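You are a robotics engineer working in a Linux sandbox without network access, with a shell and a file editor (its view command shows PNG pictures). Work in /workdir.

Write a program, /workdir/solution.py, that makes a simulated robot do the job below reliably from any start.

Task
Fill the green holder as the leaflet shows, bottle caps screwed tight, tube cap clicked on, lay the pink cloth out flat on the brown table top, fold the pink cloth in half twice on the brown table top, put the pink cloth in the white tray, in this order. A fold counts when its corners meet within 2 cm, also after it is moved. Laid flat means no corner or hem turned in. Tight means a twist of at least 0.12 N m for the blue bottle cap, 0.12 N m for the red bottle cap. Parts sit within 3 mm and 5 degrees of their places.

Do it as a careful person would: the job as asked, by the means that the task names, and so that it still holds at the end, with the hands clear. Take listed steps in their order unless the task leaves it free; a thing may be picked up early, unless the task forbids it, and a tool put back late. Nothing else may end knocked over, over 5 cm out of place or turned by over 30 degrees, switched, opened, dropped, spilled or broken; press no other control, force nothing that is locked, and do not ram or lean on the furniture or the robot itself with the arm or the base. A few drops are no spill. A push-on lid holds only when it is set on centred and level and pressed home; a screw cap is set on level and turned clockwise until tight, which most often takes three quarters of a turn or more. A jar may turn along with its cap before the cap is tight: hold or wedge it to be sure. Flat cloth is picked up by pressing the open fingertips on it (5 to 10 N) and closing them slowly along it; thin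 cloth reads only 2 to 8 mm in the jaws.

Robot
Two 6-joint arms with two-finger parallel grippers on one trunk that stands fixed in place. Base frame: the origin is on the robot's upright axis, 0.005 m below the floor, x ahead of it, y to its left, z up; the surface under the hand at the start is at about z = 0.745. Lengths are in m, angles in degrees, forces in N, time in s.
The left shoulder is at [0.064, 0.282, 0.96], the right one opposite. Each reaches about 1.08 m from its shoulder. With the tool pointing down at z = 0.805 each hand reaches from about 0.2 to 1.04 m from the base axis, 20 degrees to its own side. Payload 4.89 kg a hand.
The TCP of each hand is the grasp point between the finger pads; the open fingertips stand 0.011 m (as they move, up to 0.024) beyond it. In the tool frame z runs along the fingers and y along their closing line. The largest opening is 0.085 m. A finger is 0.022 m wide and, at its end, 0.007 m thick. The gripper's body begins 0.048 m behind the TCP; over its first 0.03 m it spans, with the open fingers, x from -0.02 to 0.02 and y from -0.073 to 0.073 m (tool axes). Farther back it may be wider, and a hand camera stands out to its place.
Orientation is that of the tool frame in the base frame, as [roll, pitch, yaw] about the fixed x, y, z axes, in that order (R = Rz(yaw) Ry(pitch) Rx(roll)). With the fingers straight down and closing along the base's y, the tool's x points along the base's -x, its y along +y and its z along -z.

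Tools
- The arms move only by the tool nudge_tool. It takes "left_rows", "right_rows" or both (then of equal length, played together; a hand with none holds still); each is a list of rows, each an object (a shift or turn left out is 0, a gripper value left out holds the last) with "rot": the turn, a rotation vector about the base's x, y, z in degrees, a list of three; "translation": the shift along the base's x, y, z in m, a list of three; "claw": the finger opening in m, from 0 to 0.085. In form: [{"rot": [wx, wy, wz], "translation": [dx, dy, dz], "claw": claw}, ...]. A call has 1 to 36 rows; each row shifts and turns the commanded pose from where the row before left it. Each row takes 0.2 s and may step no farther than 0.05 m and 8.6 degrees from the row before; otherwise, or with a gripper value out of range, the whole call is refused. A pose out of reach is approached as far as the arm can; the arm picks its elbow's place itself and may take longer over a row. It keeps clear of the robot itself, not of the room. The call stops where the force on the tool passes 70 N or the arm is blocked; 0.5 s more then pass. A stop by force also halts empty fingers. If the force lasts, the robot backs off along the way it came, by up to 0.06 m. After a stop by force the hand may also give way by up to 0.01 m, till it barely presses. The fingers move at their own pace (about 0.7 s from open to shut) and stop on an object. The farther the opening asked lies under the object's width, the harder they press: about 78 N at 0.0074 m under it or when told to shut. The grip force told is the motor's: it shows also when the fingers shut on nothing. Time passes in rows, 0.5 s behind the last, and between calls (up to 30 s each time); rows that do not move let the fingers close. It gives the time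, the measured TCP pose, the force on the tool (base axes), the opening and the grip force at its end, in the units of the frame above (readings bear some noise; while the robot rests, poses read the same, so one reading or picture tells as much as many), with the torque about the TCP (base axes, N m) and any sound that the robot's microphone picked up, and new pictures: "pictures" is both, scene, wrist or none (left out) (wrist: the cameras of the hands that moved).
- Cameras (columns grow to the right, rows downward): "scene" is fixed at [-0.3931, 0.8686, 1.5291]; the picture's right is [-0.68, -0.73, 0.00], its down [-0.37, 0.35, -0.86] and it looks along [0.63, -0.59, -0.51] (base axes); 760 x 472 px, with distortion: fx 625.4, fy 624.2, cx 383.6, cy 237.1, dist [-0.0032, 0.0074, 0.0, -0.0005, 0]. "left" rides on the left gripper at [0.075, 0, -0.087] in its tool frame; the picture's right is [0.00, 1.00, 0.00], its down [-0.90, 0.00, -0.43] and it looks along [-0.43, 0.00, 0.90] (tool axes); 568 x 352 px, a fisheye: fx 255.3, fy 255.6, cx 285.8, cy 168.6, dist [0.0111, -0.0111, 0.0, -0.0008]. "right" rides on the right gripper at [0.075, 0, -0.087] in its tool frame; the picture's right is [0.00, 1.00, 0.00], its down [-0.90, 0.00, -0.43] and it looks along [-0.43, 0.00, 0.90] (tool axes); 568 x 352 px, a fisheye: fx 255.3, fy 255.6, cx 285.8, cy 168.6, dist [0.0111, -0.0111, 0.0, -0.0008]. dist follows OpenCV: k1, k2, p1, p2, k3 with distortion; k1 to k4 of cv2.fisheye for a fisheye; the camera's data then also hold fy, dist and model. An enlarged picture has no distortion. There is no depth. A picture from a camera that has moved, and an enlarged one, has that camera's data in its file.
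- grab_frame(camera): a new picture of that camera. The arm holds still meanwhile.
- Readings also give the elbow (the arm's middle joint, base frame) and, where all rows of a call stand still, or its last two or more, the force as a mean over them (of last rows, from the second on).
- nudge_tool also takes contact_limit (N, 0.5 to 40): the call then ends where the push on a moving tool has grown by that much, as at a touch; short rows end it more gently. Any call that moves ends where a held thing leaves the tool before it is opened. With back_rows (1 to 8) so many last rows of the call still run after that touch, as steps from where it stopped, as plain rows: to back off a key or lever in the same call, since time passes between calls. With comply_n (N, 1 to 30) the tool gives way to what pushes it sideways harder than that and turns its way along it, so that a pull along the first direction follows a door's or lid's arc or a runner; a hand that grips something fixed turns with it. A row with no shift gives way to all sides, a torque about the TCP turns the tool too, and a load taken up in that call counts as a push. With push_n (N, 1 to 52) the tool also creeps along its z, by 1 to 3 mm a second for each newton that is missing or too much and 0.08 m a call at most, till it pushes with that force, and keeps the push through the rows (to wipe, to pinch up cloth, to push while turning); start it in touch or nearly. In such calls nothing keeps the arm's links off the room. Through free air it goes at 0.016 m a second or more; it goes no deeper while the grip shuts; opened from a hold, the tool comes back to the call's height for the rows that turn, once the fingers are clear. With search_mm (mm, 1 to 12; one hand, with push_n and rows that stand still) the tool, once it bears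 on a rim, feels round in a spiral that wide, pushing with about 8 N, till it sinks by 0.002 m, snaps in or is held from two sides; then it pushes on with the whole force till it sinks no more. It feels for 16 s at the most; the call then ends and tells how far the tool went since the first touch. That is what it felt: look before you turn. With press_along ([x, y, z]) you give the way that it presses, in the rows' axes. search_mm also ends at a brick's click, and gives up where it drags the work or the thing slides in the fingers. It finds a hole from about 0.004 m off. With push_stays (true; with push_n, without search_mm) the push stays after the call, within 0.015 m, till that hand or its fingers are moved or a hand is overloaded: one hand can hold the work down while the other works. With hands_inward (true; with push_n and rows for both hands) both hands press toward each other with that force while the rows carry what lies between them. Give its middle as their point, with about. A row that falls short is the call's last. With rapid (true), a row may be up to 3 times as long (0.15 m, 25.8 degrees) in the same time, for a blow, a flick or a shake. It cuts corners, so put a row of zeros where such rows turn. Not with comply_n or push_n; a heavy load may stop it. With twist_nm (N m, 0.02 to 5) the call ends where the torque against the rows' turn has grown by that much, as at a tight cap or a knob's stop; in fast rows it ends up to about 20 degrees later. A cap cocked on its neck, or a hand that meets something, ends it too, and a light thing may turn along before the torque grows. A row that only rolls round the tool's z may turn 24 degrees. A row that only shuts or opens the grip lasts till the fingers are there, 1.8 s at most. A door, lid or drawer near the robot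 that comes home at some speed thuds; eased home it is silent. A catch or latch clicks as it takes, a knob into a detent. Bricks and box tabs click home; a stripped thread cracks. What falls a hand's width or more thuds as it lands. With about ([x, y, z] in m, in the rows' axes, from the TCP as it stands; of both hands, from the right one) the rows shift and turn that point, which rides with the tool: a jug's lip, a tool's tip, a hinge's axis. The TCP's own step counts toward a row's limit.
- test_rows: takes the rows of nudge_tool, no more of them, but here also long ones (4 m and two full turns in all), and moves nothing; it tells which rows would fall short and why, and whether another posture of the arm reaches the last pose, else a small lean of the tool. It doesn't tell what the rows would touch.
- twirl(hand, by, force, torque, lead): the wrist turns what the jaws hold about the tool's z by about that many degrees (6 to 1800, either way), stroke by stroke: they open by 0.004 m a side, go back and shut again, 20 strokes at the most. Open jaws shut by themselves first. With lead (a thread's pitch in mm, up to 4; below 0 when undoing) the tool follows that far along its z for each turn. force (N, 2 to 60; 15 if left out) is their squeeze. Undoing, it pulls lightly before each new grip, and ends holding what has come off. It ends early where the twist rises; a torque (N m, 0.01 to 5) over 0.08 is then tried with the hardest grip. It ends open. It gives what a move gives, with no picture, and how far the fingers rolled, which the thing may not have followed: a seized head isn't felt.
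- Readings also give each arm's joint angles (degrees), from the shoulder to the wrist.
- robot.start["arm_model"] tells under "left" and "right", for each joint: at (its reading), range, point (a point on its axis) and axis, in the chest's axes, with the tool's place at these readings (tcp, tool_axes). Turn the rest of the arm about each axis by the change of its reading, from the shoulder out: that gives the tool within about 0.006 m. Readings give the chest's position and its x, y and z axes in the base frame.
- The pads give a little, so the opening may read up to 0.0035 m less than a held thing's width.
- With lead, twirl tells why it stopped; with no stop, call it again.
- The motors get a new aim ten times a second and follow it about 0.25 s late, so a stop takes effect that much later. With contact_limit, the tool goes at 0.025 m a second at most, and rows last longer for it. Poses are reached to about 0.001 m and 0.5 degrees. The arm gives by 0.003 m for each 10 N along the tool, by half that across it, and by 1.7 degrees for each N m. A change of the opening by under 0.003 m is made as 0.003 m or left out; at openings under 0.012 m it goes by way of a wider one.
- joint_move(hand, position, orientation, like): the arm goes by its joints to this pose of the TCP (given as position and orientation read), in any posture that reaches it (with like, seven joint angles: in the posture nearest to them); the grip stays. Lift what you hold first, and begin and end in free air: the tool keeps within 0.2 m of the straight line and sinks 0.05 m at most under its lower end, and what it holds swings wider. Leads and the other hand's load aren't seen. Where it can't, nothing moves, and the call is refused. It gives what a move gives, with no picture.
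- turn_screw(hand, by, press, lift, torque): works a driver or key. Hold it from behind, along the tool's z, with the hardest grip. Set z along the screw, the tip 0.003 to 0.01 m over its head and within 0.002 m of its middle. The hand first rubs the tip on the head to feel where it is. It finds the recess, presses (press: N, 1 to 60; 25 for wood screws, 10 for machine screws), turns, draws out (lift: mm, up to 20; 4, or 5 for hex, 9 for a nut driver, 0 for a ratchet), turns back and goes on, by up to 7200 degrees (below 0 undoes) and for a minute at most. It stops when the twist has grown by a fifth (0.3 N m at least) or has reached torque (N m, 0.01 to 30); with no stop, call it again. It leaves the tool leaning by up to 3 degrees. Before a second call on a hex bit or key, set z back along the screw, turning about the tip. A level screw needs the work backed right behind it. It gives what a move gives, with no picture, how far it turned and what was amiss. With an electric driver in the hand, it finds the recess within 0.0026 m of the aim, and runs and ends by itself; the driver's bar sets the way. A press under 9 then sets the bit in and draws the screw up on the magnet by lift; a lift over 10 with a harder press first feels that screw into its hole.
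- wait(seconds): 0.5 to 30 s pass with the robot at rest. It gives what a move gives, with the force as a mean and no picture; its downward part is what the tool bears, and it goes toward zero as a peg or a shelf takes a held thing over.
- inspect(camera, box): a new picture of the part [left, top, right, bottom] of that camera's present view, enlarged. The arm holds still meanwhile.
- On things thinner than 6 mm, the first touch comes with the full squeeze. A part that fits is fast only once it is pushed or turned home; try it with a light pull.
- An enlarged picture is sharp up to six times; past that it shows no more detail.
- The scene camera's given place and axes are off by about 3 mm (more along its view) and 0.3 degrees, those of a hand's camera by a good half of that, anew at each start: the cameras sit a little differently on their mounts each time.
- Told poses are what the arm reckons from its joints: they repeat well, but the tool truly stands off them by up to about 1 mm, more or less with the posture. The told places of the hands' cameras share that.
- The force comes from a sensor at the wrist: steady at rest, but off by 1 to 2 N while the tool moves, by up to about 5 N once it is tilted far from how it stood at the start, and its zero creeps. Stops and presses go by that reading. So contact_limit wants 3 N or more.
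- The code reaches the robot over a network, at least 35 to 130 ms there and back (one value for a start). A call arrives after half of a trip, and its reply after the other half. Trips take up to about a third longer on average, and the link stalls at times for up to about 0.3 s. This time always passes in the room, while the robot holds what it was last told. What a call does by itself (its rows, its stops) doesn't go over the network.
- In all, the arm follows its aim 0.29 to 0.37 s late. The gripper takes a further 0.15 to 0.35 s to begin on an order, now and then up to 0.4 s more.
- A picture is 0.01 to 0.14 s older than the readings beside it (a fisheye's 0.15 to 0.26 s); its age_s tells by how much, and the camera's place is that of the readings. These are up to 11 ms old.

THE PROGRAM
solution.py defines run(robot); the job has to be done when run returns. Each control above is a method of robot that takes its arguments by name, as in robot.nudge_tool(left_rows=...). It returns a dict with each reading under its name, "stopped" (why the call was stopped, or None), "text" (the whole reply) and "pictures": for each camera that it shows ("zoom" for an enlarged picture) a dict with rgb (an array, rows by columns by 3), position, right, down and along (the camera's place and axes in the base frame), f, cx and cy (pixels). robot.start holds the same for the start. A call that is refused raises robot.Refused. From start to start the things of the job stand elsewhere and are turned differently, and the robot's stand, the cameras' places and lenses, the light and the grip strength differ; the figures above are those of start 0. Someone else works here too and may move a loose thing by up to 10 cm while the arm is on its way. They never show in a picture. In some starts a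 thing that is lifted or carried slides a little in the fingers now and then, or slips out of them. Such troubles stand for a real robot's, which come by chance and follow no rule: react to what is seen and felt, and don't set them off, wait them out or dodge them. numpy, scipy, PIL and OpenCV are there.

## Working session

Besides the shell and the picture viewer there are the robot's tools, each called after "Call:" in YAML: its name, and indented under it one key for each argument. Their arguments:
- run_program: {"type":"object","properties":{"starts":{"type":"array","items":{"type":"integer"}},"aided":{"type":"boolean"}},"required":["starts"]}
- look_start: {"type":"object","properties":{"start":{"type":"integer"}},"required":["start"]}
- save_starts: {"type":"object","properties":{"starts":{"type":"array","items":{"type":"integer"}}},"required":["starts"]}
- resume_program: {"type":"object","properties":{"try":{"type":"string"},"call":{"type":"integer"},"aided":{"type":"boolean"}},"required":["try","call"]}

Start 0 reads:
time: 0.0
left_position: [0.6359, 0.3014, 1.0729]
left_orientation: [180.0, 0.1, 180.0]
left_wrist_force: [0.0, 0.0, 0.0]
left_wrist_torque: [0.0, 0.0, 0.0]
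left_gripper_width: 0.0853
left_grip_force: 0.1
left_joint angles: [-1.5, 11.5, 0.0, 87.6, 99.2, 90.0, -1.6]
left_elbow: [0.1449, 0.4149, 1.3758]
right_position: [0.577, -0.1847, 1.0658]
right_orientation: [180.0, 0.1, 180.0]
right_wrist_force: [0.0, 0.0, 0.0]
right_wrist_torque: [0.0, 0.0, 0.0]
right_gripper_width: 0.0853
right_grip_force: 0.1
right_joint angles: [10.8, 9.0, 0.0, 91.6, 100.6, 90.0, 10.8]
right_elbow: [0.1238, -0.4011, 1.38]
chest position: [-0.0, -0.0001, 0.9599]
chest axes: [[1.0, 0.0, 0.0], [0.0, 1.0, 0.0], [0.0, 0.0, 1.0]]
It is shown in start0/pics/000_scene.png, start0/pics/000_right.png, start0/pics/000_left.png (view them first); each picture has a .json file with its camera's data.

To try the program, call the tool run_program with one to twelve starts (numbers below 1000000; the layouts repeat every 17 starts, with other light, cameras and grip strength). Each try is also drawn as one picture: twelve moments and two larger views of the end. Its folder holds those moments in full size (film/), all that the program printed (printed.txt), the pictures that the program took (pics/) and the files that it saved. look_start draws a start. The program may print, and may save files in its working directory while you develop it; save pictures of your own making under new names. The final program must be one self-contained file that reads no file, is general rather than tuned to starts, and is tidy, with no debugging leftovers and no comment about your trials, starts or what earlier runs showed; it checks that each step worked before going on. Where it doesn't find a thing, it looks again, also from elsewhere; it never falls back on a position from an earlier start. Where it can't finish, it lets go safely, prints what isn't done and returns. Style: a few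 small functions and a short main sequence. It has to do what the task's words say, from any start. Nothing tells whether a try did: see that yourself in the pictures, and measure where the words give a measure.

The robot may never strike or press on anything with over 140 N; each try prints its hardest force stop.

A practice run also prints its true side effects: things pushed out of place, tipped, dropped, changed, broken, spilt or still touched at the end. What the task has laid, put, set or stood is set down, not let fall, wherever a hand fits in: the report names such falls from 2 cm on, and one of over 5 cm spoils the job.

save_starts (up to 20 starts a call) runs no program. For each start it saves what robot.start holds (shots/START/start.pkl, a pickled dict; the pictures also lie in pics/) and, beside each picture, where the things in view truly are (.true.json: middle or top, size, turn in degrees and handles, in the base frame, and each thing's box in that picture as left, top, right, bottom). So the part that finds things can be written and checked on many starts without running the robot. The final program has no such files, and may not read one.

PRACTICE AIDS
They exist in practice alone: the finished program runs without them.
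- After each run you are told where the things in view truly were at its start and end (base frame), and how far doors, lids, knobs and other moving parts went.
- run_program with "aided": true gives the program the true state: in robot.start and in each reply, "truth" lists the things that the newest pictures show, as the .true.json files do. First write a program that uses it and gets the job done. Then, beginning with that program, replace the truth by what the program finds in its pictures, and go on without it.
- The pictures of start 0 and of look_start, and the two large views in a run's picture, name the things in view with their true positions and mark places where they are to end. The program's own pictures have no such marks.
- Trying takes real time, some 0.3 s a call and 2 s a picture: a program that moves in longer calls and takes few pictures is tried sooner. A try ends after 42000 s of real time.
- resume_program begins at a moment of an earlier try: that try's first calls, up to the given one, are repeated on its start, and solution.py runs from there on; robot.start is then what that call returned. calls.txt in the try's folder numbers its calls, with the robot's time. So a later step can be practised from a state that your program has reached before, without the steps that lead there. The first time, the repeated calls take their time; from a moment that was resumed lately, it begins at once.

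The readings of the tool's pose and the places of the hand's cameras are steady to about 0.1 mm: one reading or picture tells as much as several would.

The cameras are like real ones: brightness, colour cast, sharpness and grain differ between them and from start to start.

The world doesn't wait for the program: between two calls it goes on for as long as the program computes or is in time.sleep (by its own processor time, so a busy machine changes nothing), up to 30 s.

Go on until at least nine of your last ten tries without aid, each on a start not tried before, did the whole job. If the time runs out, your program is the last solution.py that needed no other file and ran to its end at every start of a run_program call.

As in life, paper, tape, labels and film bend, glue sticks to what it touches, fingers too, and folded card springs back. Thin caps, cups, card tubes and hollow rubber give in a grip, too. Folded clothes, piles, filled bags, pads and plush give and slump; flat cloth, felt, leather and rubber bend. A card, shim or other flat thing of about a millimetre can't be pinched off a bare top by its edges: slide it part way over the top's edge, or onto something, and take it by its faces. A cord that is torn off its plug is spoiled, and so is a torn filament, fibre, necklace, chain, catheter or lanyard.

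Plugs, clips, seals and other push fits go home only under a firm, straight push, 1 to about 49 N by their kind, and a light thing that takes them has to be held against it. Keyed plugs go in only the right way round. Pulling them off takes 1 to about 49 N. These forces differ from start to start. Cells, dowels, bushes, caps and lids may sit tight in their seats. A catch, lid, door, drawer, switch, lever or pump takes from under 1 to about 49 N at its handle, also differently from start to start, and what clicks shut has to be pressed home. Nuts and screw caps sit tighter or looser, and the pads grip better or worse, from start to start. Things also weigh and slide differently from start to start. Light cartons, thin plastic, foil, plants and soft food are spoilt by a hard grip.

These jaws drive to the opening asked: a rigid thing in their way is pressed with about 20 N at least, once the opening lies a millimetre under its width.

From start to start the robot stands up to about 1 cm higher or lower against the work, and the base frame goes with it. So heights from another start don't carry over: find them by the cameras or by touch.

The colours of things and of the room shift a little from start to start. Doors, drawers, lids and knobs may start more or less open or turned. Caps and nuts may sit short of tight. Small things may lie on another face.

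```bash
cd /workdir; ls -laR . | head -50; cat start0/pics/*.json; nproc; free -g; python3 -V
```

```text
.:
total 16
drwxr-xr-x  4 agent agent 4096 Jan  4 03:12 .
drwxr-xr-x 22 root  root  4096 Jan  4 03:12 ..
drwxr-xr-x  2 agent agent 4096 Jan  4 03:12 pics
drwxr-xr-x  3 agent agent 4096 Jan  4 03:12 start0

./pics:
total 8
drwxr-xr-x 2 agent agent 4096 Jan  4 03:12 .
drwxr-xr-x 4 agent agent 4096 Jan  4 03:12 ..

./start0:
total 12
drwxr-xr-x 3 agent agent 4096 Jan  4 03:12 .
drwxr-xr-x 4 agent agent 4096 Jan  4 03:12 ..
drwxr-xr-x 2 agent agent 4096 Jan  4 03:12 pics

./start0/pics:
total 1120
drwxr-xr-x 2 agent agent   4096 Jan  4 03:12 .
drwxr-xr-x 3 agent agent   4096 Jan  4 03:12 ..
-rw-r--r-- 1 agent agent    263 Jan  1  1970 000_left.json
-rw-r--r-- 1 agent agent 318149 Jan  1  1970 000_left.png
-rw-r--r-- 1 agent agent    271 Jan  1  1970 000_right.json
-rw-r--r-- 1 agent agent 297054 Jan  1  1970 000_right.png
-rw-r--r-- 1 agent agent    275 Jan  1  1970 000_scene.json
-rw-r--r-- 1 agent agent 505908 Jan  1  1970 000_scene.png
{"position": [0.561, 0.3009, 1.1585], "right": [-0.0001, 1.0, 0.0], "down": [0.902, 0.0001, 0.4318], "along": [0.4318, 0.0001, -0.902], "f": 255.3, "cx": 285.8, "cy": 168.6, "fy": 255.6, "dist": [0.0111, -0.0111, 0.0, -0.0008], "model": "fisheye", "age_s": 0.227}{"position": [0.5026, -0.1843, 1.1527], "right": [-0.0004, 1.0, -0.0001], "down": [0.9026, 0.0004, 0.4304], "along": [0.4304, 0.0001, -0.9026], "f": 255.3, "cx": 285.8, "cy": 168.6, "fy": 255.6, "dist": [0.0111, -0.0111, 0.0, -0.0008], "model": "fisheye", "age_s": 0.184}{"position": [-0.3931, 0.8686, 1.5291], "right": [-0.6834, -0.7301, 0.0], "down": [-0.3718, 0.348, -0.8606], "along": [0.6283, -0.5881, -0.5093], "f": 625.4, "cx": 383.6, "cy": 237.1, "fy": 624.2, "dist": [-0.0032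, 0.0074, 0.0, -0.0005, 0], "model": "radial", "age_s": 0.053}2
               total        used        free      shared  buff/cache   available
Mem:               3           0           3           0           0           3
Swap:              0           0           0
Python 3.13.15
```

View /workdir/start0/pics/000_scene.png

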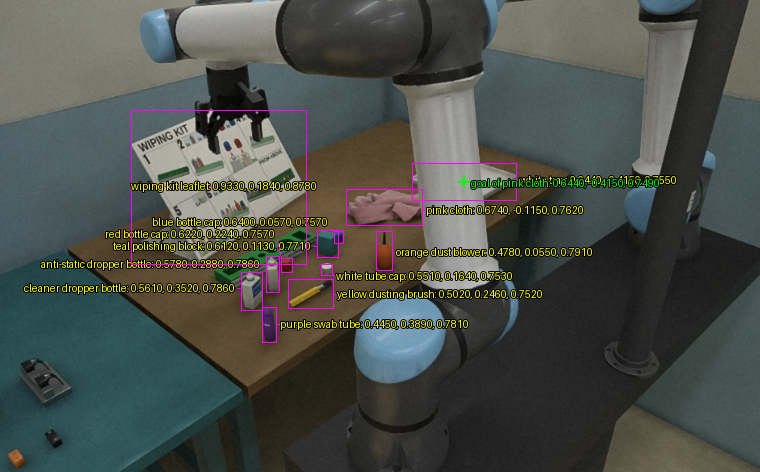

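View /workdir/start0/pics/000_right.png

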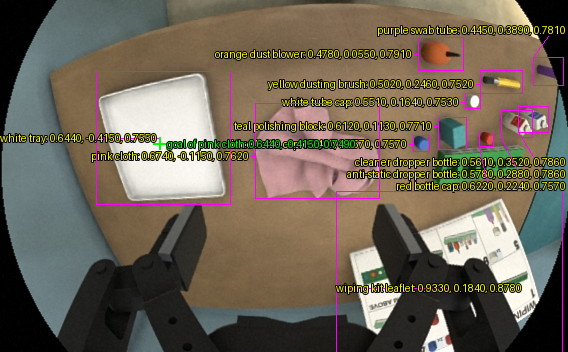

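View /workdir/start0/pics/000_left.png

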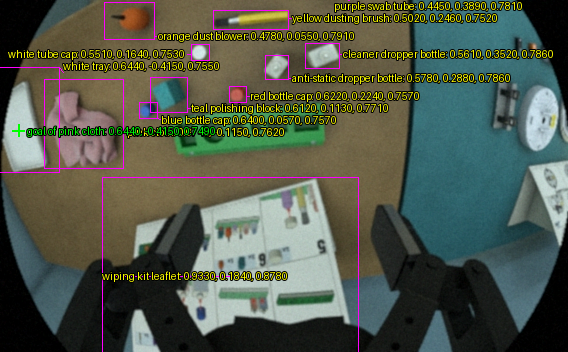

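Call:
save_starts:
  starts: [0,1,2,3,4,5,6,7,8,9,10,11,12,13,14,15,16]

```text
shots/0: start.pkl, pics/000_scene.true.json, pics/000_right.true.json, pics/000_left.true.json
shots/1: start.pkl, pics/000_scene.true.json, pics/000_right.true.json, pics/000_left.true.json
shots/2: start.pkl, pics/000_scene.true.json, pics/000_right.true.json, pics/000_left.true.json
shots/3: start.pkl, pics/000_scene.true.json, pics/000_right.true.json, pics/000_left.true.json
shots/4: start.pkl, pics/000_scene.true.json, pics/000_right.true.json, pics/000_left.true.json
shots/5: start.pkl, pics/000_scene.true.json, pics/000_right.true.json, pics/000_left.true.json
shots/6: start.pkl, pics/000_scene.true.json, pics/000_right.true.json, pics/000_left.true.json
shots/7: start.pkl, pics/000_scene.true.json, pics/000_right.true.json, pics/000_left.true.json
shots/8: start.pkl, pics/000_scene.true.json, pics/000_right.true.json, pics/000_left.true.json
shots/9: start.pkl, pics/000_scene.true.json, pics/000_right.true.json, pics/000_left.true.json
shots/10: start.pkl, pics/000_scene.true.json, pics/000_right.true.json, pics/000_left.true.json
shots/11: start.pkl, pics/000_scene.true.json, pics/000_right.true.json, pics/000_left.true.json
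shots/12: start.pkl, pics/000_scene.true.json, pics/000_right.true.json, pics/000_left.true.json
shots/13: start.pkl, pics/000_scene.true.json, pics/000_right.true.json, pics/000_left.true.json
shots/14: start.pkl, pics/000_scene.true.json, pics/000_right.true.json, pics/000_left.true.json
shots/15: start.pkl, pics/000_scene.true.json, pics/000_right.true.json, pics/000_left.true.json
shots/16: start.pkl, pics/000_scene.true.json, pics/000_right.true.json, pics/000_left.true.json
```

```bash
cd /workdir; ls shots/0 shots/0/pics; cat shots/0/pics/000_scene.true.json; echo; python3 -c "
import pickle,pprint
d=pickle.load(open('shots/0/start.pkl','rb'))
for k,v in d.items():
    if k=='pictures':
        for c,p in v.items():
            print(c,{a:(b.shape if hasattr(b,'shape') and a=='rgb' else b) for a,b in p.items()})
    else:
        print(k,':',v)
"; pip list 2>/dev/null
```

```text
shots/0:
pics
start.pkl

shots/0/pics:
000_left.json
000_left.png
000_left.true.json
000_right.json
000_right.png
000_right.true.json
000_scene.json
000_scene.png
000_scene.true.json
{"time_s": 0.0, "things": [{"name": "cleaner dropper bottle", "centre": [0.561, 0.352, 0.786], "size": [0.038, 0.024, 0.081], "yaw": 115.0, "tilt": 0, "foot_top_z": [0.745, 0.826], "box": [241, 272, 262, 310]}, {"name": "anti-static dropper bottle", "centre": [0.578, 0.288, 0.786], "size": [0.03, 0.022, 0.081], "yaw": 144.0, "tilt": 0, "foot_top_z": [0.745, 0.826], "box": [266, 256, 279, 292]}, {"name": "yellow dusting brush", "centre": [0.502, 0.246, 0.752], "size": [0.014, 0.016, 0.115], "yaw": 94.0, "tilt": 90, "foot_top_z": [0.745, 0.759], "box": [288, 279, 333, 308]}, {"name": "purple swab tube", "centre": [0.445, 0.389, 0.781], "size": [0.022, 0.022, 0.072], "yaw": -179.0, "tilt": 0, "foot_top_z": [0.745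, 0.817], "box": [262, 307, 276, 342]}, {"name": "orange dust blower", "centre": [0.478, 0.055, 0.791], "size": [0.038, 0.038, 0.092], "yaw": 39.0, "tilt": 0, "foot_top_z": [0.745, 0.837], "box": [376, 231, 392, 270]}, {"name": "teal polishing block", "centre": [0.612, 0.113, 0.771], "size": [0.028, 0.04, 0.052], "yaw": -70.0, "tilt": 0, "foot_top_z": [0.745, 0.797], "box": [317, 230, 338, 257]}, {"name": "blue bottle cap", "centre": [0.64, 0.057, 0.757], "size": [0.023, 0.023, 0.023], "yaw": 42.0, "tilt": 0, "foot_top_z": [0.745, 0.768], "box": [334, 231, 343, 243]}, {"name": "red bottle cap", "centre": [0.622, 0.224, 0.757], "size": [0.023, 0.023, 0.023], "yaw": -147.0, "tilt": 0, "foot_top_z": [0.745, 0.768], "box": [281, 258, 292, 272]}, {"name": "white tube cap", "centre": [0.551, 0.164, 0.753], "size": [0.023, 0.023, 0.016], "yaw": -112.0, "tilt": 0, "foot_top_z": [0.745, 0.761], "box": [321, 264, 332, 275]}, {"name": "pink cloth", "centre": [0.674, -0.115, 0.762], "corners": [[0.653, -0.034, 0.751], [0.618, -0.222, 0.756], [0.755, -0.22, 0.746], [0.731, -0.045, 0.746]], "top_z": 0.794, "own_corners": [[0.675, -0.05, 0.746], [0.745, -0.127, 0.746], [0.755, -0.22, 0.746], [0.593, -0.125, 0.746]], "lies_open": 0.31, "box": [346, 189, 422, 225]}, {"name": "brown table top", "top": [0.764, -0.073, 0.745], "size": [1.18, 0.68], "yaw": -85.0}, {"name": "tray", "top": [0.644, -0.415, 0.749], "size": [0.214, 0.214], "yaw": -85.0}, {"name": "white tray", "centre": [0.644, -0.415, 0.755], "size": [0.22, 0.22, 0.02], "yaw": -85.0, "tilt": 0, "foot_top_z": [0.745, 0.765], "box": [412, 163, 516, 200]}, {"name": "wiping kit leaflet", "centre": [0.933, 0.184, 0.878], "size": [0.42, 0.193, 0.265], "yaw": -72.0, "tilt": 0, "foot_top_z": [0.745, 1.01], "box": [131, 110, 306, 264]}]}
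stopped : None
text : time: 0.0
left_position: [0.6359, 0.3014, 1.0729]
left_orientation: [180.0, 0.1, 180.0]
left_wrist_force: [0.0, 0.0, 0.0]
left_wrist_torque: [0.0, 0.0, 0.0]
left_gripper_width: 0.0853
left_grip_force: 0.1
left_joint angles: [-1.5, 11.5, 0.0, 87.6, 99.2, 90.0, -1.6]
left_elbow: [0.1449, 0.4149, 1.3758]
right_position: [0.577, -0.1847, 1.0658]
right_orientation: [180.0, 0.1, 180.0]
right_wrist_force: [0.0, 0.0, 0.0]
right_wrist_torque: [0.0, 0.0, 0.0]
right_gripper_width: 0.0853
right_grip_force: 0.1
right_joint angles: [10.8, 9.0, 0.0, 91.6, 100.6, 90.0, 10.8]
right_elbow: [0.1238, -0.4011, 1.38]
chest position: [-0.0, -0.0001, 0.9599]
chest axes: [[1.0, 0.0, 0.0], [0.0, 1.0, 0.0], [0.0, 0.0, 1.0]]
time : 0.0
left_position : [0.6359, 0.3014, 1.0729]
left_orientation : [180.0, 0.1, 180.0]
left_wrist_force : [0.0, 0.0, 0.0]
left_wrist_torque : [0.0, 0.0, 0.0]
left_gripper_width : 0.0853
left_grip_force : 0.1
left_joint angles : [-1.5, 11.5, 0.0, 87.6, 99.2, 90.0, -1.6]
left_elbow : [0.1449, 0.4149, 1.3758]
right_position : [0.577, -0.1847, 1.0658]
right_orientation : [180.0, 0.1, 180.0]
right_wrist_force : [0.0, 0.0, 0.0]
right_wrist_torque : [0.0, 0.0, 0.0]
right_gripper_width : 0.0853
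right_grip_force : 0.1
right_joint angles : [10.8, 9.0, 0.0, 91.6, 100.6, 90.0, 10.8]
right_elbow : [0.1238, -0.4011, 1.38]
chest position : [-0.0, -0.0001, 0.9599]
chest axes : [[1.0, 0.0, 0.0], [0.0, 1.0, 0.0], [0.0, 0.0, 1.0]]
scene {'position': array([-0.3931,  0.8686,  1.5291]), 'right': array([-0.6834, -0.7301,  0.    ]), 'down': array([-0.3718,  0.348 , -0.8606]), 'along': array([ 0.6283, -0.5881, -0.5093]), 'f': 625.4, 'cx': 383.6, 'cy': 237.1, 'fy': 624.2, 'dist': array([-0.0032,  0.0074,  0.    , -0.0005,  0.    ]), 'model': 'radial', 'age_s': 0.053, 'rgb': (472, 760, 3)}
right {'position': array([ 0.5026, -0.1843,  1.1527]), 'right': array([-4.e-04,  1.e+00, -1.e-04]), 'down': array([9.026e-01, 4.000e-04, 4.304e-01]), 'along': array([ 4.304e-01,  1.000e-04, -9.026e-01]), 'f': 255.3, 'cx': 285.8, 'cy': 168.6, 'fy': 255.6, 'dist': array([ 0.0111, -0.0111,  0.    , -0.0008]), 'model': 'fisheye', 'age_s': 0.184, 'rgb': (352, 568, 3)}
left {'position': array([0.561 , 0.3009, 1.1585]), 'right': array([-1.e-04,  1.e+00,  0.e+00]), 'down': array([9.020e-01, 1.000e-04, 4.318e-01]), 'along': array([ 4.318e-01,  1.000e-04, -9.020e-01]), 'f': 255.3, 'cx': 285.8, 'cy': 168.6, 'fy': 255.6, 'dist': array([ 0.0111, -0.0111,  0.    , -0.0008]), 'model': 'fisheye', 'age_s': 0.227, 'rgb': (352, 568, 3)}
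arm_model : {'left': {'at': [-1.55, 11.51, 0.0, 87.57, 99.22, 89.98, -1.57], 'range': [[-170.0, 170.0], [-95.0, 112.0], [0.0, 0.0], [2.0, 164.0], [-66.0, 273.0], [-170.0, 170.0], [-175.0, 175.0]], 'point': [[0.06, 0.42, 0.0], [0.0637, 0.282, 0.0], [0.0637, 0.282, 0.0], [0.145, 0.4153, 0.4164], [0.5319, 0.4258, 0.3546], [0.5354, 0.2988, 0.3546], [0.6356, 0.3015, 0.2548]], 'axis': [[0.0, 0.0, -1.0], [-0.027, 0.9996, 0.0], [0.0, 0.0, 0.0], [-0.027, 0.9996, 0.0], [0.027, -0.9996, 0.0], [0.9996, 0.027, 0.0023], [-0.0023, 0.0002, 1.0]], 'slides': [False, False, False, False, False, False, False], 'tcp': [0.6359, 0.3014, 0.1128], 'tool_axes': [[-1.0, 0.0005, -0.0023], [0.0005, 1.0, -0.0002], [0.0023, -0.0002, -1.0]]}, 'right': {'at': [10.83, 8.98, 0.0, 91.59, 100.64, 90.02, 10.84], 'range': [[-170.0, 170.0], [-95.0, 112.0], [0.0, 0.0], [2.0, 164.0], [-66.0, 273.0], [-170.0, 170.0], [-175.0, 175.0]], 'point': [[0.06, -0.42, 0.0], [0.0341, -0.2845, 0.0], [0.0341, -0.2845, 0.0], [0.1239, -0.4007, 0.4198], [0.5023, -0.3282, 0.3478], [0.4785, -0.2035, 0.3478], [0.5768, -0.1847, 0.2479]], 'axis': [[0.0, 0.0, 1.0], [-0.188, 0.9822, 0.0], [0.0, 0.0, 0.0], [-0.188, 0.9822, 0.0], [0.188, -0.9822, 0.0], [-0.9822, -0.188, -0.0011], [0.0011, -0.0001, -1.0]], 'slides': [False, False, False, False, False, False, False], 'tcp': [0.5769, -0.1847, 0.1059], 'tool_axes': [[-1.0, 0.0, -0.0011], [0.0, 1.0, -0.0001], [0.0011, -0.0001, -1.0]]}}
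```

```bash
cd /workdir; python3 -c "
import json,glob
for s in range(17):
    th={}
    for c in ['scene','right','left']:
        for t in json.load(open(f'shots/{s}/pics/000_{c}.true.json'))['things']:
            th.setdefault(t['name'],t)
    print('---',s)
    for n,t in th.items():
        t=dict(t);t.pop('box',None);t.pop('name')
        print('  ',n,t)
" | head -150; python3 -c "
import cv2,scipy,numpy;print(cv2.__version__,scipy.__version__,numpy.__version__)"; python3 -c "import matplotlib"; python3 -c "import mujoco"; which gcc cc g++
```

```text
--- 0
   cleaner dropper bottle {'centre': [0.561, 0.352, 0.786], 'size': [0.038, 0.024, 0.081], 'yaw': 115.0, 'tilt': 0, 'foot_top_z': [0.745, 0.826]}
   anti-static dropper bottle {'centre': [0.578, 0.288, 0.786], 'size': [0.03, 0.022, 0.081], 'yaw': 144.0, 'tilt': 0, 'foot_top_z': [0.745, 0.826]}
   yellow dusting brush {'centre': [0.502, 0.246, 0.752], 'size': [0.014, 0.016, 0.115], 'yaw': 94.0, 'tilt': 90, 'foot_top_z': [0.745, 0.759]}
   purple swab tube {'centre': [0.445, 0.389, 0.781], 'size': [0.022, 0.022, 0.072], 'yaw': -179.0, 'tilt': 0, 'foot_top_z': [0.745, 0.817]}
   orange dust blower {'centre': [0.478, 0.055, 0.791], 'size': [0.038, 0.038, 0.092], 'yaw': 39.0, 'tilt': 0, 'foot_top_z': [0.745, 0.837]}
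   teal polishing block {'centre': [0.612, 0.113, 0.771], 'size': [0.028, 0.04, 0.052], 'yaw': -70.0, 'tilt': 0, 'foot_top_z': [0.745, 0.797]}
   blue bottle cap {'centre': [0.64, 0.057, 0.757], 'size': [0.023, 0.023, 0.023], 'yaw': 42.0, 'tilt': 0, 'foot_top_z': [0.745, 0.768]}
   red bottle cap {'centre': [0.622, 0.224, 0.757], 'size': [0.023, 0.023, 0.023], 'yaw': -147.0, 'tilt': 0, 'foot_top_z': [0.745, 0.768]}
   white tube cap {'centre': [0.551, 0.164, 0.753], 'size': [0.023, 0.023, 0.016], 'yaw': -112.0, 'tilt': 0, 'foot_top_z': [0.745, 0.761]}
   pink cloth {'centre': [0.674, -0.115, 0.762], 'corners': [[0.653, -0.034, 0.751], [0.618, -0.222, 0.756], [0.755, -0.22, 0.746], [0.731, -0.045, 0.746]], 'top_z': 0.794, 'own_corners': [[0.675, -0.05, 0.746], [0.745, -0.127, 0.746], [0.755, -0.22, 0.746], [0.593, -0.125, 0.746]], 'lies_open': 0.31}
   brown table top {'top': [0.764, -0.073, 0.745], 'size': [1.18, 0.68], 'yaw': -85.0}
   tray {'top': [0.644, -0.415, 0.749], 'size': [0.214, 0.214], 'yaw': -85.0}
   white tray {'centre': [0.644, -0.415, 0.755], 'size': [0.22, 0.22, 0.02], 'yaw': -85.0, 'tilt': 0, 'foot_top_z': [0.745, 0.765]}
   wiping kit leaflet {'centre': [0.933, 0.184, 0.878], 'size': [0.42, 0.193, 0.265], 'yaw': -72.0, 'tilt': 0, 'foot_top_z': [0.745, 1.01]}
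--- 1
   cleaner dropper bottle {'centre': [0.771, 0.395, 0.785], 'size': [0.038, 0.024, 0.081], 'yaw': 53.0, 'tilt': 0, 'foot_top_z': [0.745, 0.826]}
   anti-static dropper bottle {'centre': [0.764, 0.035, 0.785], 'size': [0.03, 0.022, 0.081], 'yaw': 130.0, 'tilt': 0, 'foot_top_z': [0.745, 0.826]}
   yellow dusting brush {'centre': [0.66, 0.276, 0.752], 'size': [0.014, 0.016, 0.115], 'yaw': 93.0, 'tilt': 90, 'foot_top_z': [0.745, 0.759]}
   purple swab tube {'centre': [0.85, 0.028, 0.781], 'size': [0.022, 0.022, 0.072], 'yaw': 88.0, 'tilt': 0, 'foot_top_z': [0.745, 0.817]}
   orange dust blower {'centre': [0.682, -0.021, 0.791], 'size': [0.038, 0.038, 0.092], 'yaw': 74.0, 'tilt': 0, 'foot_top_z': [0.745, 0.837]}
   teal polishing block {'centre': [0.735, 0.113, 0.771], 'size': [0.028, 0.04, 0.052], 'yaw': -5.0, 'tilt': 0, 'foot_top_z': [0.745, 0.797]}
   blue bottle cap {'centre': [0.801, 0.093, 0.756], 'size': [0.023, 0.023, 0.023], 'yaw': -146.0, 'tilt': 0, 'foot_top_z': [0.745, 0.768]}
   red bottle cap {'centre': [0.761, -0.029, 0.756], 'size': [0.023, 0.023, 0.023], 'yaw': -161.0, 'tilt': 0, 'foot_top_z': [0.745, 0.768]}
   white tube cap {'centre': [0.759, 0.241, 0.753], 'size': [0.023, 0.023, 0.016], 'yaw': -67.0, 'tilt': 0, 'foot_top_z': [0.745, 0.761]}
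   pink cloth {'centre': [0.83, -0.057, 0.762], 'corners': [[0.732, -0.128, 0.766], [0.856, -0.187, 0.746], [0.903, -0.011, 0.746], [0.826, 0.018, 0.761]], 'top_z': 0.795, 'own_corners': [[0.853, 0.005, 0.746], [0.889, -0.086, 0.746], [0.856, -0.187, 0.746], [0.777, -0.021, 0.768]], 'lies_open': 0.3}
   brown table top {'top': [0.911, -0.059, 0.745], 'size': [1.18, 0.68], 'yaw': -88.0}
   tray {'top': [0.773, -0.394, 0.749], 'size': [0.214, 0.214], 'yaw': -88.0}
   white tray {'centre': [0.773, -0.394, 0.755], 'size': [0.22, 0.22, 0.02], 'yaw': -88.0, 'tilt': 0, 'foot_top_z': [0.745, 0.765]}
--- 2
   cleaner dropper bottle {'centre': [0.646, 0.298, 0.785], 'size': [0.038, 0.024, 0.081], 'yaw': -1.0, 'tilt': 0, 'foot_top_z': [0.745, 0.826]}
   anti-static dropper bottle {'centre': [0.573, 0.154, 0.785], 'size': [0.03, 0.022, 0.081], 'yaw': 64.0, 'tilt': 0, 'foot_top_z': [0.745, 0.826]}
   yellow dusting brush {'centre': [0.688, 0.41, 0.752], 'size': [0.014, 0.016, 0.115], 'yaw': 119.0, 'tilt': 90, 'foot_top_z': [0.745, 0.759]}
   purple swab tube {'centre': [0.538, 0.099, 0.781], 'size': [0.022, 0.022, 0.072], 'yaw': 175.0, 'tilt': 0, 'foot_top_z': [0.745, 0.817]}
   orange dust blower {'centre': [0.638, 0.01, 0.791], 'size': [0.038, 0.038, 0.092], 'yaw': -38.0, 'tilt': 0, 'foot_top_z': [0.745, 0.837]}
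   teal polishing block {'centre': [0.564, 0.403, 0.771], 'size': [0.028, 0.04, 0.052], 'yaw': -147.0, 'tilt': 0, 'foot_top_z': [0.745, 0.797]}
   blue bottle cap {'centre': [0.677, 0.086, 0.756], 'size': [0.023, 0.023, 0.023], 'yaw': 100.0, 'tilt': 0, 'foot_top_z': [0.745, 0.768]}
   red bottle cap {'centre': [0.624, 0.195, 0.756], 'size': [0.023, 0.023, 0.023], 'yaw': -74.0, 'tilt': 0, 'foot_top_z': [0.745, 0.768]}
   white tube cap {'centre': [0.635, 0.504, 0.753], 'size': [0.023, 0.023, 0.016], 'yaw': 64.0, 'tilt': 0, 'foot_top_z': [0.745, 0.761]}
   pink cloth {'centre': [0.694, -0.066, 0.762], 'corners': [[0.602, -0.059, 0.76], [0.654, -0.184, 0.763], [0.789, -0.159, 0.746], [0.747, 0.014, 0.746]], 'top_z': 0.794, 'own_corners': [[0.692, 0.002, 0.746], [0.77, -0.064, 0.747], [0.789, -0.159, 0.746], [0.614, -0.071, 0.746]], 'lies_open': 0.33}
   brown table top {'top': [0.833, -0.053, 0.745], 'size': [1.18, 0.68], 'yaw': -91.0}
   tray {'top': [0.676, -0.379, 0.749], 'size': [0.214, 0.214], 'yaw': -91.0}
   white tray {'centre': [0.676, -0.379, 0.755], 'size': [0.22, 0.22, 0.02], 'yaw': -91.0, 'tilt': 0, 'foot_top_z': [0.745, 0.765]}
   wiping kit leaflet {'centre': [0.993, 0.075, 0.877], 'size': [0.42, 0.193, 0.265], 'yaw': -85.0, 'tilt': 0, 'foot_top_z': [0.745, 1.01]}
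--- 3
   cleaner dropper bottle {'centre': [0.531, 0.426, 0.776], 'size': [0.038, 0.024, 0.081], 'yaw': -77.0, 'tilt': 0, 'foot_top_z': [0.736, 0.817]}
   anti-static dropper bottle {'centre': [0.576, 0.209, 0.776], 'size': [0.03, 0.022, 0.081], 'yaw': 166.0, 'tilt': 0, 'foot_top_z': [0.736, 0.817]}
   yellow dusting brush {'centre': [0.51, 0.246, 0.743], 'size': [0.014, 0.016, 0.115], 'yaw': 108.0, 'tilt': 90, 'foot_top_z': [0.736, 0.75]}
   purple swab tube {'centre': [0.587, 0.093, 0.772], 'size': [0.022, 0.022, 0.072], 'yaw': 38.0, 'tilt': 0, 'foot_top_z': [0.736, 0.808]}
   orange dust blower {'centre': [0.507, -0.009, 0.782], 'size': [0.038, 0.038, 0.092], 'yaw': -54.0, 'tilt': 0, 'foot_top_z': [0.736, 0.828]}
   teal polishing block {'centre': [0.456, 0.164, 0.762], 'size': [0.028, 0.04, 0.052], 'yaw': -180.0, 'tilt': 0, 'foot_top_z': [0.736, 0.788]}
   blue bottle cap {'centre': [0.621, -0.009, 0.747], 'size': [0.023, 0.023, 0.023], 'yaw': -100.0, 'tilt': 0, 'foot_top_z': [0.736, 0.759]}
   red bottle cap {'centre': [0.574, 0.507, 0.747], 'size': [0.023, 0.023, 0.023], 'yaw': -122.0, 'tilt': 0, 'foot_top_z': [0.736, 0.759]}
   white tube cap {'centre': [0.539, 0.08, 0.744], 'size': [0.023, 0.023, 0.016], 'yaw': 7.0, 'tilt': 0, 'foot_top_z': [0.736, 0.752]}
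   pink cloth {'centre': [0.717, -0.079, 0.753], 'corners': [[0.635, -0.149, 0.748], [0.71, -0.196, 0.737], [0.78, -0.03, 0.748], [0.707, 0.012, 0.743]], 'top_z': 0.782, 'own_corners': [[0.717, -0.016, 0.737], [0.78, -0.111, 0.746], [0.793, -0.164, 0.737], [0.651, -0.083, 0.737]], 'lies_open': 0.26}
   brown table top {'top': [0.783, -0.023, 0.736], 'size': [1.18, 0.68], 'yaw': -85.0}
   tray {'top': [0.66, -0.364, 0.74], 'size': [0.214, 0.214], 'yaw': -85.0}
   wiping kit leaflet {'centre': [0.906, 0.167, 0.868], 'size': [0.42, 0.193, 0.265], 'yaw': -84.0, 'tilt': 0, 'foot_top_z': [0.736, 1.001]}
   white tray {'centre': [0.66, -0.364, 0.746], 'size': [0.22, 0.22, 0.02], 'yaw': -85.0, 'tilt': 0, 'foot_top_z': [0.736, 0.756]}
--- 4
   cleaner dropper bottle {'centre': [0.679, 0.454, 0.781], 'size': [0.038, 0.024, 0.081], 'yaw': -79.0, 'tilt': 0, 'foot_top_z': [0.74, 0.821]}
   anti-static dropper bottle {'centre': [0.707, 0.061, 0.781], 'size': [0.03, 0.022, 0.081], 'yaw': -43.0, 'tilt': 0, 'foot_top_z': [0.74, 0.821]}
   yellow dusting brush {'centre': [0.598, 0.411, 0.747], 'size': [0.014, 0.016, 0.115], 'yaw': 85.0, 'tilt': 90, 'foot_top_z': [0.74, 0.754]}
   purple swab tube {'centre': [0.702, 0.197, 0.776], 'size': [0.022, 0.022, 0.072], 'yaw': -23.0, 'tilt': 0, 'foot_top_z': [0.74, 0.812]}
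   orange dust blower {'centre': [0.564, 0.171, 0.786], 'size': [0.038, 0.038, 0.092], 'yaw': -131.0, 'tilt': 0, 'foot_top_z': [0.74, 0.832]}
   teal polishing block {'centre': [0.58, 0.281, 0.766], 'size': [0.028, 0.04, 0.052], 'yaw': -173.0, 'tilt': 0, 'foot_top_z': [0.74, 0.792]}
   blue bottle cap {'centre': [0.63, 0.277, 0.752], 'size': [0.023, 0.023, 0.023], 'yaw': -25.0, 'tilt': 0, 'foot_top_z': [0.74, 0.763]}
   red bottle cap {'centre': [0.529, 0.432, 0.752], 'size': [0.023, 0.023, 0.023], 'yaw': 18.0, 'tilt': 0, 'foot_top_z': [0.74, 0.763]}
   white tube cap {'centre': [0.661, 0.508, 0.748], 'size': [0.023, 0.023, 0.016], 'yaw': -117.0, 'tilt': 0, 'foot_top_z': [0.74, 0.756]}
   pink cloth {'centre': [0.854, 0.024, 0.756], 'corners': [[0.834, 0.113, 0.747], [0.792, -0.085, 0.752], [0.939, -0.08, 0.741], [0.901, 0.099, 0.741]], 'top_z': 0.793, 'own_corners': [[0.846, 0.093, 0.741], [0.914, 0.021, 0.741], [0.939, -0.08, 0.741], [0.778, 0.028, 0.741]], 'lies_open': 0.31}
   brown table top {'top': [0.858, 0.049, 0.74], 'size': [1.18, 0.68], 'yaw': -86.0}
   tray {'top': [0.732, -0.291, 0.744], 'size': [0.214, 0.214], 'yaw': -86.0}
   white tray {'centre': [0.732, -0.291, 0.75], 'size': [0.22, 0.22, 0.02], 'yaw': -86.0, 'tilt': 0, 'foot_top_z': [0.74, 0.76]}
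--- 5
   cleaner dropper bottle {'centre': [0.627, 0.224, 0.79], 'size': [0.038, 0.024, 0.081], 'yaw': -103.0, 'tilt': 0, 'foot_top_z': [0.749, 0.83]}
   anti-static dropper bottle {'centre': [0.814, 0.061, 0.79], 'size': [0.03, 0.022, 0.081], 'yaw': 144.0, 'tilt': 0, 'foot_top_z': [0.749, 0.83]}
   yellow dusting brush {'centre': [0.683, 0.193, 0.756], 'size': [0.014, 0.016, 0.115], 'yaw': 83.0, 'tilt': 90, 'foot_top_z': [0.749, 0.763]}
   purple swab tube {'centre': [0.636, 0.083, 0.785], 'size': [0.022, 0.022, 0.072], 'yaw': -5.0, 'tilt': 0, 'foot_top_z': [0.749, 0.821]}
   orange dust blower {'centre': [0.741, 0.437, 0.795], 'size': [0.038, 0.038, 0.092], 'yaw': -173.0, 'tilt': 0, 'foot_top_z': [0.749, 0.841]}
   teal polishing block {'centre': [0.536, 0.228, 0.775], 'size': [0.028, 0.04, 0.052], 'yaw': 164.0, 'tilt': 0, 'foot_top_z': [0.749, 0.801]}
   blue bottle cap {'centre': [0.587, 0.334, 0.761], 'size': [0.023, 0.023, 0.023], 'yaw': 125.0, 'tilt': 0, 'foot_top_z': [0.749, 0.772]}
   red bottle cap {'centre': [0.704, 0.309, 0.761], 'size': [0.023, 0.023, 0.023], 'yaw': 167.0, 'tilt': 0, 'foot_top_z': [0.749, 0.772]}
   white tube cap {'centre': [0.5, 0.098, 0.757], 'size': [0.023, 0.023, 0.016], 'yaw': -20.0, 'tilt': 0, 'foot_top_z': [0.749, 0.765]}
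   pink cloth {'centre': [0.777, -0.052, 0.767], 'corners': [[0.7, -0.135, 0.762], [0.817, -0.175, 0.75], [0.846, -0.001, 0.75], [0.773, 0.031, 0.757]], 'top_z': 0.8, 'own_corners': [[0.792, 0.008, 0.75], [0.838, -0.08, 0.757], [0.817, -0.175, 0.75], [0.727, -0.027, 0.766]], 'lies_open': 0.28}
   brown table top {'top': [0.827, -0.087, 0.75], 'size': [1.18, 0.68], 'yaw': -93.0}
   tray {'top': [0.662, -0.41, 0.753], 'size': [0.214, 0.214], 'yaw': -93.0}
   white tray {'centre': [0.662, -0.41, 0.759], 'size': [0.22, 0.22, 0.02], 'yaw': -93.0, 'tilt': 0, 'foot_top_z': [0.749, 0.769]}
   wiping kit leaflet {'centre': [0.973, 0.076, 0.882], 'size': [0.42, 0.193, 0.265], 'yaw': -86.0, 'tilt': 0, 'foot_top_z': [0.749, 1.015]}
--- 6
   cleaner dropper bottle {'centre': [0.67, 0.203, 0.782], 'size': [0.038, 0.024, 0.081], 'yaw': 97.0, 'tilt': 0, 'foot_top_z': [0.742, 0.823]}
   anti-static dropper bottle {'centre': [0.816, 0.439, 0.782], 'size': [0.03, 0.022, 0.081], 'yaw': -89.0, 'tilt': 0, 'foot_top_z': [0.742, 0.823]}
   yellow dusting brush {'centre': [0.547, 0.352, 0.749], 'size': [0.014, 0.016, 0.115], 'yaw': 97.0, 'tilt': 90, 'foot_top_z': [0.742, 0.755]}
   purple swab tube {'centre': [0.564, 0.139, 0.778], 'size': [0.022, 0.022, 0.072], 'yaw': 50.0, 'tilt': 0, 'foot_top_z': [0.742, 0.814]}
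   orange dust blower {'centre': [0.686, 0.34, 0.788], 'size': [0.038, 0.038, 0.092], 'yaw': -91.0, 'tilt': 0, 'foot_top_z': [0.742, 0.834]}
   teal polishing block {'centre': [0.764, 0.09, 0.768], 'size': [0.028, 0.04, 0.052], 'yaw': 157.0, 'tilt': 0, 'foot_top_z': [0.742, 0.794]}
   blue bottle cap {'centre': [0.662, 0.407, 0.753], 'size': [0.023, 0.023, 0.023], 'yaw': 69.0, 'tilt': 0, 'foot_top_z': [0.742, 0.765]}
   red bottle cap {'centre': [0.668, 0.279, 0.753], 'size': [0.023, 0.023, 0.023], 'yaw': 72.0, 'tilt': 0, 'foot_top_z': [0.742, 0.765]}
   white tube cap {'centre': [0.581, 0.185, 0.75], 'size': [0.023, 0.023, 0.016], 'yaw': 121.0, 'tilt': 0, 'foot_top_z': [0.742, 0.758]}
   pink cloth {'centre': [0.791, -0.087, 0.758], 'corners': [[0.68, -0.126, 0.746], [0.829, -0.207, 0.742], [0.868, -0.047, 0.742], [0.797, -0.003, 0.749]], 'top_z': 0.791, 'own_corners': [[0.814, -0.033, 0.742], [0.85, -0.124, 0.742], [0.829, -0.207, 0.742], [0.733, -0.062, 0.744]], 'lies_open': 0.29}
   brown table top {'top': [0.805, -0.058, 0.742], 'size': [1.18, 0.68], 'yaw': -96.0}
   tray {'top': [0.62, -0.369, 0.746], 'size': [0.214, 0.214], 'yaw': -96.0}
   white tray {'centre': [0.62, -0.369, 0.752], 'size': [0.22, 0.22, 0.02], 'yaw': -96.0, 'tilt': 0, 'foot_top_z': [0.742, 0.762]}
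--- 7
   cleaner dropper bottle {'centre': [0.802, 0.005, 0.777], 'size': [0.038, 0.024, 0.081], 'yaw': 20.0, 'tilt': 0, 'foot_top_z': [0.737, 0.818]}
   anti-static dropper bottle {'centre': [0.735, 0.086, 0.777], 'size': [0.03, 0.022, 0.081], 'yaw': -100.0, 'tilt': 0, 'foot_top_z': [0.737, 0.818]}
   yellow dusting brush {'centre': [0.544, 0.223, 0.744], 'size': [0.014, 0.016, 0.115], 'yaw': 90.0, 'tilt': 90, 'foot_top_z': [0.737, 0.751]}
   purple swab tube {'centre': [0.691, 0.259, 0.773], 'size': [0.022, 0.022, 0.072], 'yaw': 140.0, 'tilt': 0, 'foot_top_z': [0.737, 0.809]}
   orange dust blower {'centre': [0.704, 0.453, 0.783], 'size': [0.038, 0.038, 0.092], 'yaw': 63.0, 'tilt': 0, 'foot_top_z': [0.737, 0.829]}
   teal polishing block {'centre': [0.553, 0.08, 0.763], 'size': [0.028, 0.04, 0.052], 'yaw': 152.0, 'tilt': 0, 'foot_top_z': [0.737, 0.789]}
   blue bottle cap {'centre': [0.569, 0.339, 0.748], 'size': [0.023, 0.023, 0.023], 'yaw': 88.0, 'tilt': 0, 'foot_top_z': [0.737, 0.76]}
   red bottle cap {'centre': [0.616, 0.304, 0.748], 'size': [0.023, 0.023, 0.023], 'yaw': 95.0, 'tilt': 0, 'foot_top_z': [0.737, 0.76]}
   white tube cap {'centre': [0.708, 0.137, 0.745], 'size': [0.023, 0.023, 0.016], 'yaw': 24.0, 'tilt': 0, 'foot_top_z': [0.737, 0.753]}
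   pink cloth {'centre': [0.729, -0.089, 0.755], 'corners': [[0.639, -0.076, 0.738], [0.656, -0.183, 0.754], [0.794, -0.203, 0.738], [0.794, -0.038, 0.738]], 'top_z': 0.789, 'own_corners': [[0.739, -0.032, 0.738], [0.792, -0.121, 0.742], [0.794, -0.203, 0.738], [0.667, -0.07, 0.738]], 'lies_open': 0.3}
   brown table top {'top': [0.824, -0.085, 0.737], 'size': [1.18, 0.68], 'yaw': -89.0}
   tray {'top': [0.678, -0.416, 0.741], 'size': [0.214, 0.214], 'yaw': -89.0}
   white tray {'centre': [0.678, -0.416, 0.747], 'size': [0.22, 0.22, 0.02], 'yaw': -89.0, 'tilt': 0, 'foot_top_z': [0.737, 0.757]}
--- 8
   cleaner dropper bottle {'centre': [0.732, 0.073, 0.774], 'size': [0.038, 0.024, 0.081], 'yaw': -70.0, 'tilt': 0, 'foot_top_z': [0.733, 0.814]}
   anti-static dropper bottle {'centre': [0.767, 0.514, 0.774], 'size': [0.03, 0.022, 0.081], 'yaw': -53.0, 'tilt': 0, 'foot_top_z': [0.733, 0.814]}
   yellow dusting brush {'centre': [0.629, 0.345, 0.74], 'size': [0.014, 0.016, 0.115], 'yaw': 110.0, 'tilt': 90, 'foot_top_z': [0.733, 0.747]}
   purple swab tube {'centre': [0.772, 0.32, 0.769], 'size': [0.022, 0.022, 0.072], 'yaw': 56.0, 'tilt': 0, 'foot_top_z': [0.733, 0.805]}
   orange dust blower {'centre': [0.867, 0.063, 0.779], 'size': [0.038, 0.038, 0.092], 'yaw': -68.0, 'tilt': 0, 'foot_top_z': [0.733, 0.825]}
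   teal polishing block {'centre': [0.673, 0.159, 0.759], 'size': [0.028, 0.04, 0.052], 'yaw': 173.0, 'tilt': 0, 'foot_top_z': [0.733, 0.785]}
   blue bottle cap {'centre': [0.818, 0.45, 0.745], 'size': [0.023, 0.023, 0.023], 'yaw': -14.0, 'tilt': 0, 'foot_top_z': [0.733, 0.756]}
   red bottle cap {'centre': [0.72, 0.384, 0.745], 'size': [0.023, 0.023, 0.023], 'yaw': -108.0, 'tilt': 0, 'foot_top_z': [0.733, 0.756]}
   white tube cap {'centre': [0.751, 0.208, 0.741], 'size': [0.023, 0.023, 0.016], 'yaw': 5.0, 'tilt': 0, 'foot_top_z': [0.733, 0.749]}
   pink cloth {'centre': [0.871, -0.081, 0.751], 'corners': [[0.767, -0.103, 0.744], [0.847, -0.203, 0.743], [0.973, -0.178, 0.734], [0.903, 0.003, 0.734]], 'top_z': 0.787, 'own_corners': [[0.851, -0.015, 0.734], [0.938, -0.081, 0.738], [0.973, -0.178, 0.734], [0.787, -0.093, 0.734]], 'lies_open': 0.32}
   tray {'top': [0.822, -0.358, 0.737], 'size': [0.214, 0.214], 'yaw': -87.0}
   white tray {'centre': [0.822, -0.358, 0.743], 'size': [0.22, 0.22, 0.02], 'yaw': -87.0, 'tilt': 0, 'foot_top_z': [0.733, 0.753]}
--- 9
   cleaner dropper bottle {'centre': [0.747, 0.419, 0.78], 'size': [0.038, 0.024, 0.081], 'yaw': -9.0, 'tilt': 0, 'foot_top_z': [0.74, 0.821]}
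   anti-static dropper bottle {'centre': [0.708, -0.035, 0.78], 'size': [0.03, 0.022, 0.081], 'yaw': -110.0, 'tilt': 0, 'foot_top_z': [0.74, 0.821]}
   yellow dusting brush {'centre': [0.616, 0.288, 0.747], 'size': [0.014, 0.016, 0.115], 'yaw': 83.0, 'tilt': 90, 'foot_top_z': [0.74, 0.754]}
   purple swab tube {'centre': [0.669, 0.287, 0.776], 'size': [0.022, 0.022, 0.072], 'yaw': -21.0, 'tilt': 0, 'foot_top_z': [0.74, 0.812]}
   orange dust blower {'centre': [0.718, 0.117, 0.786], 'size': [0.038, 0.038, 0.092], 'yaw': 32.0, 'tilt': 0, 'foot_top_z': [0.74, 0.832]}
   teal polishing block {'centre': [0.606, 0.001, 0.766], 'size': [0.028, 0.04, 0.052], 'yaw': 171.0, 'tilt': 0, 'foot_top_z': [0.74, 0.792]}
   blue bottle cap {'centre': [0.552, 0.187, 0.751], 'size': [0.023, 0.023, 0.023], 'yaw': 135.0, 'tilt': 0, 'foot_top_z': [0.74, 0.763]}
   red bottle cap {'centre': [0.559, 0.089, 0.751], 'size': [0.023, 0.023, 0.023], 'yaw': -127.0, 'tilt': 0, 'foot_top_z': [0.74, 0.763]}
   white tube cap {'centre': [0.567, 0.242, 0.748], 'size': [0.023, 0.023, 0.016], 'yaw': 156.0, 'tilt': 0, 'foot_top_z': [0.74, 0.756]}
   pink cloth {'centre': [0.675, -0.144, 0.756], 'corners': [[0.593, -0.226, 0.756], [0.711, -0.27, 0.741], [0.747, -0.099, 0.741], [0.613, -0.106, 0.749]], 'top_z': 0.789, 'own_corners': [[0.695, -0.084, 0.741], [0.73, -0.184, 0.743], [0.711, -0.27, 0.741], [0.617, -0.116, 0.741]], 'lies_open': 0.3}
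   brown table top {'top': [0.806, -0.131, 0.74], 'size': [1.18, 0.68], 'yaw': -95.0}
   tray {'top': [0.628, -0.446, 0.744], 'size': [0.214, 0.214], 'yaw': -95.0}
   white tray {'centre': [0.628, -0.446, 0.75], 'size': [0.22, 0.22, 0.02], 'yaw': -95.0, 'tilt': 0, 'foot_top_z': [0.74, 0.76]}
--- 10
   cleaner dropper bottle {'centre': [0.646, 0.278, 0.777], 'size': [0.038, 0.024, 0.081], 'yaw': -122.0, 'tilt': 0, 'foot_top_z': [0.737, 0.818]}
   anti-static dropper bottle {'centre': [0.571, 0.332, 0.777], 'size': [0.03, 0.022, 0.081], 'yaw': -171.0, 'tilt': 0, 'foot_top_z': [0.737, 0.818]}
   yellow dusting brush {'centre': [0.522, 0.293, 0.744], 'size': [0.014, 0.016, 0.115], 'yaw': 90.0, 'tilt': 90, 'foot_top_z': [0.737, 0.751]}
   purple swab tube {'centre': [0.527, 0.206, 0.773], 'size': [0.022, 0.022, 0.072], 'yaw': 81.0, 'tilt': 0, 'foot_top_z': [0.737, 0.809]}
   orange dust blower {'centre': [0.648, -0.017, 0.783], 'size': [0.038, 0.038, 0.092], 'yaw': -34.0, 'tilt': 0, 'foot_top_z': [0.737, 0.829]}
   teal polishing block {'centre': [0.588, 0.444, 0.763], 'size': [0.028, 0.04, 0.052], 'yaw': 143.0, 'tilt': 0, 'foot_top_z': [0.737, 0.789]}
4.12.0 1.16.1 2.3.5Exception ignored on flushing sys.stdout:
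BrokenPipeError: [Errno 32] Broken pipe
Traceback (most recent call last):
  File "<string>", line 1, in <module>
    import matplotlib
ModuleNotFoundError: No module named 'matplotlib'
which: no gcc in (/usr/local/sbin:/usr/local/bin:/usr/sbin:/usr/bin:/sbin:/bin)
which: no cc in (/usr/local/sbin:/usr/local/bin:/usr/sbin:/usr/bin:/sbin:/bin)
which: no g++ in (/usr/local/sbin:/usr/local/bin:/usr/sbin:/usr/bin:/sbin:/bin)
```

```bash
cd /workdir; mkdir -p v; python3 -c "
from PIL import Image
for k,ss in enumerate([range(0,6),range(6,12),range(12,17)]):
    im=Image.new('RGB',(760*2,472*3))
    for i,s in enumerate(ss):
        im.paste(Image.open(f'shots/{s}/pics/000_scene.png'),((i%2)*760,(i//2)*472))
    im.save(f'v/sc{k}.png')
"
```

```text
(no output)
```

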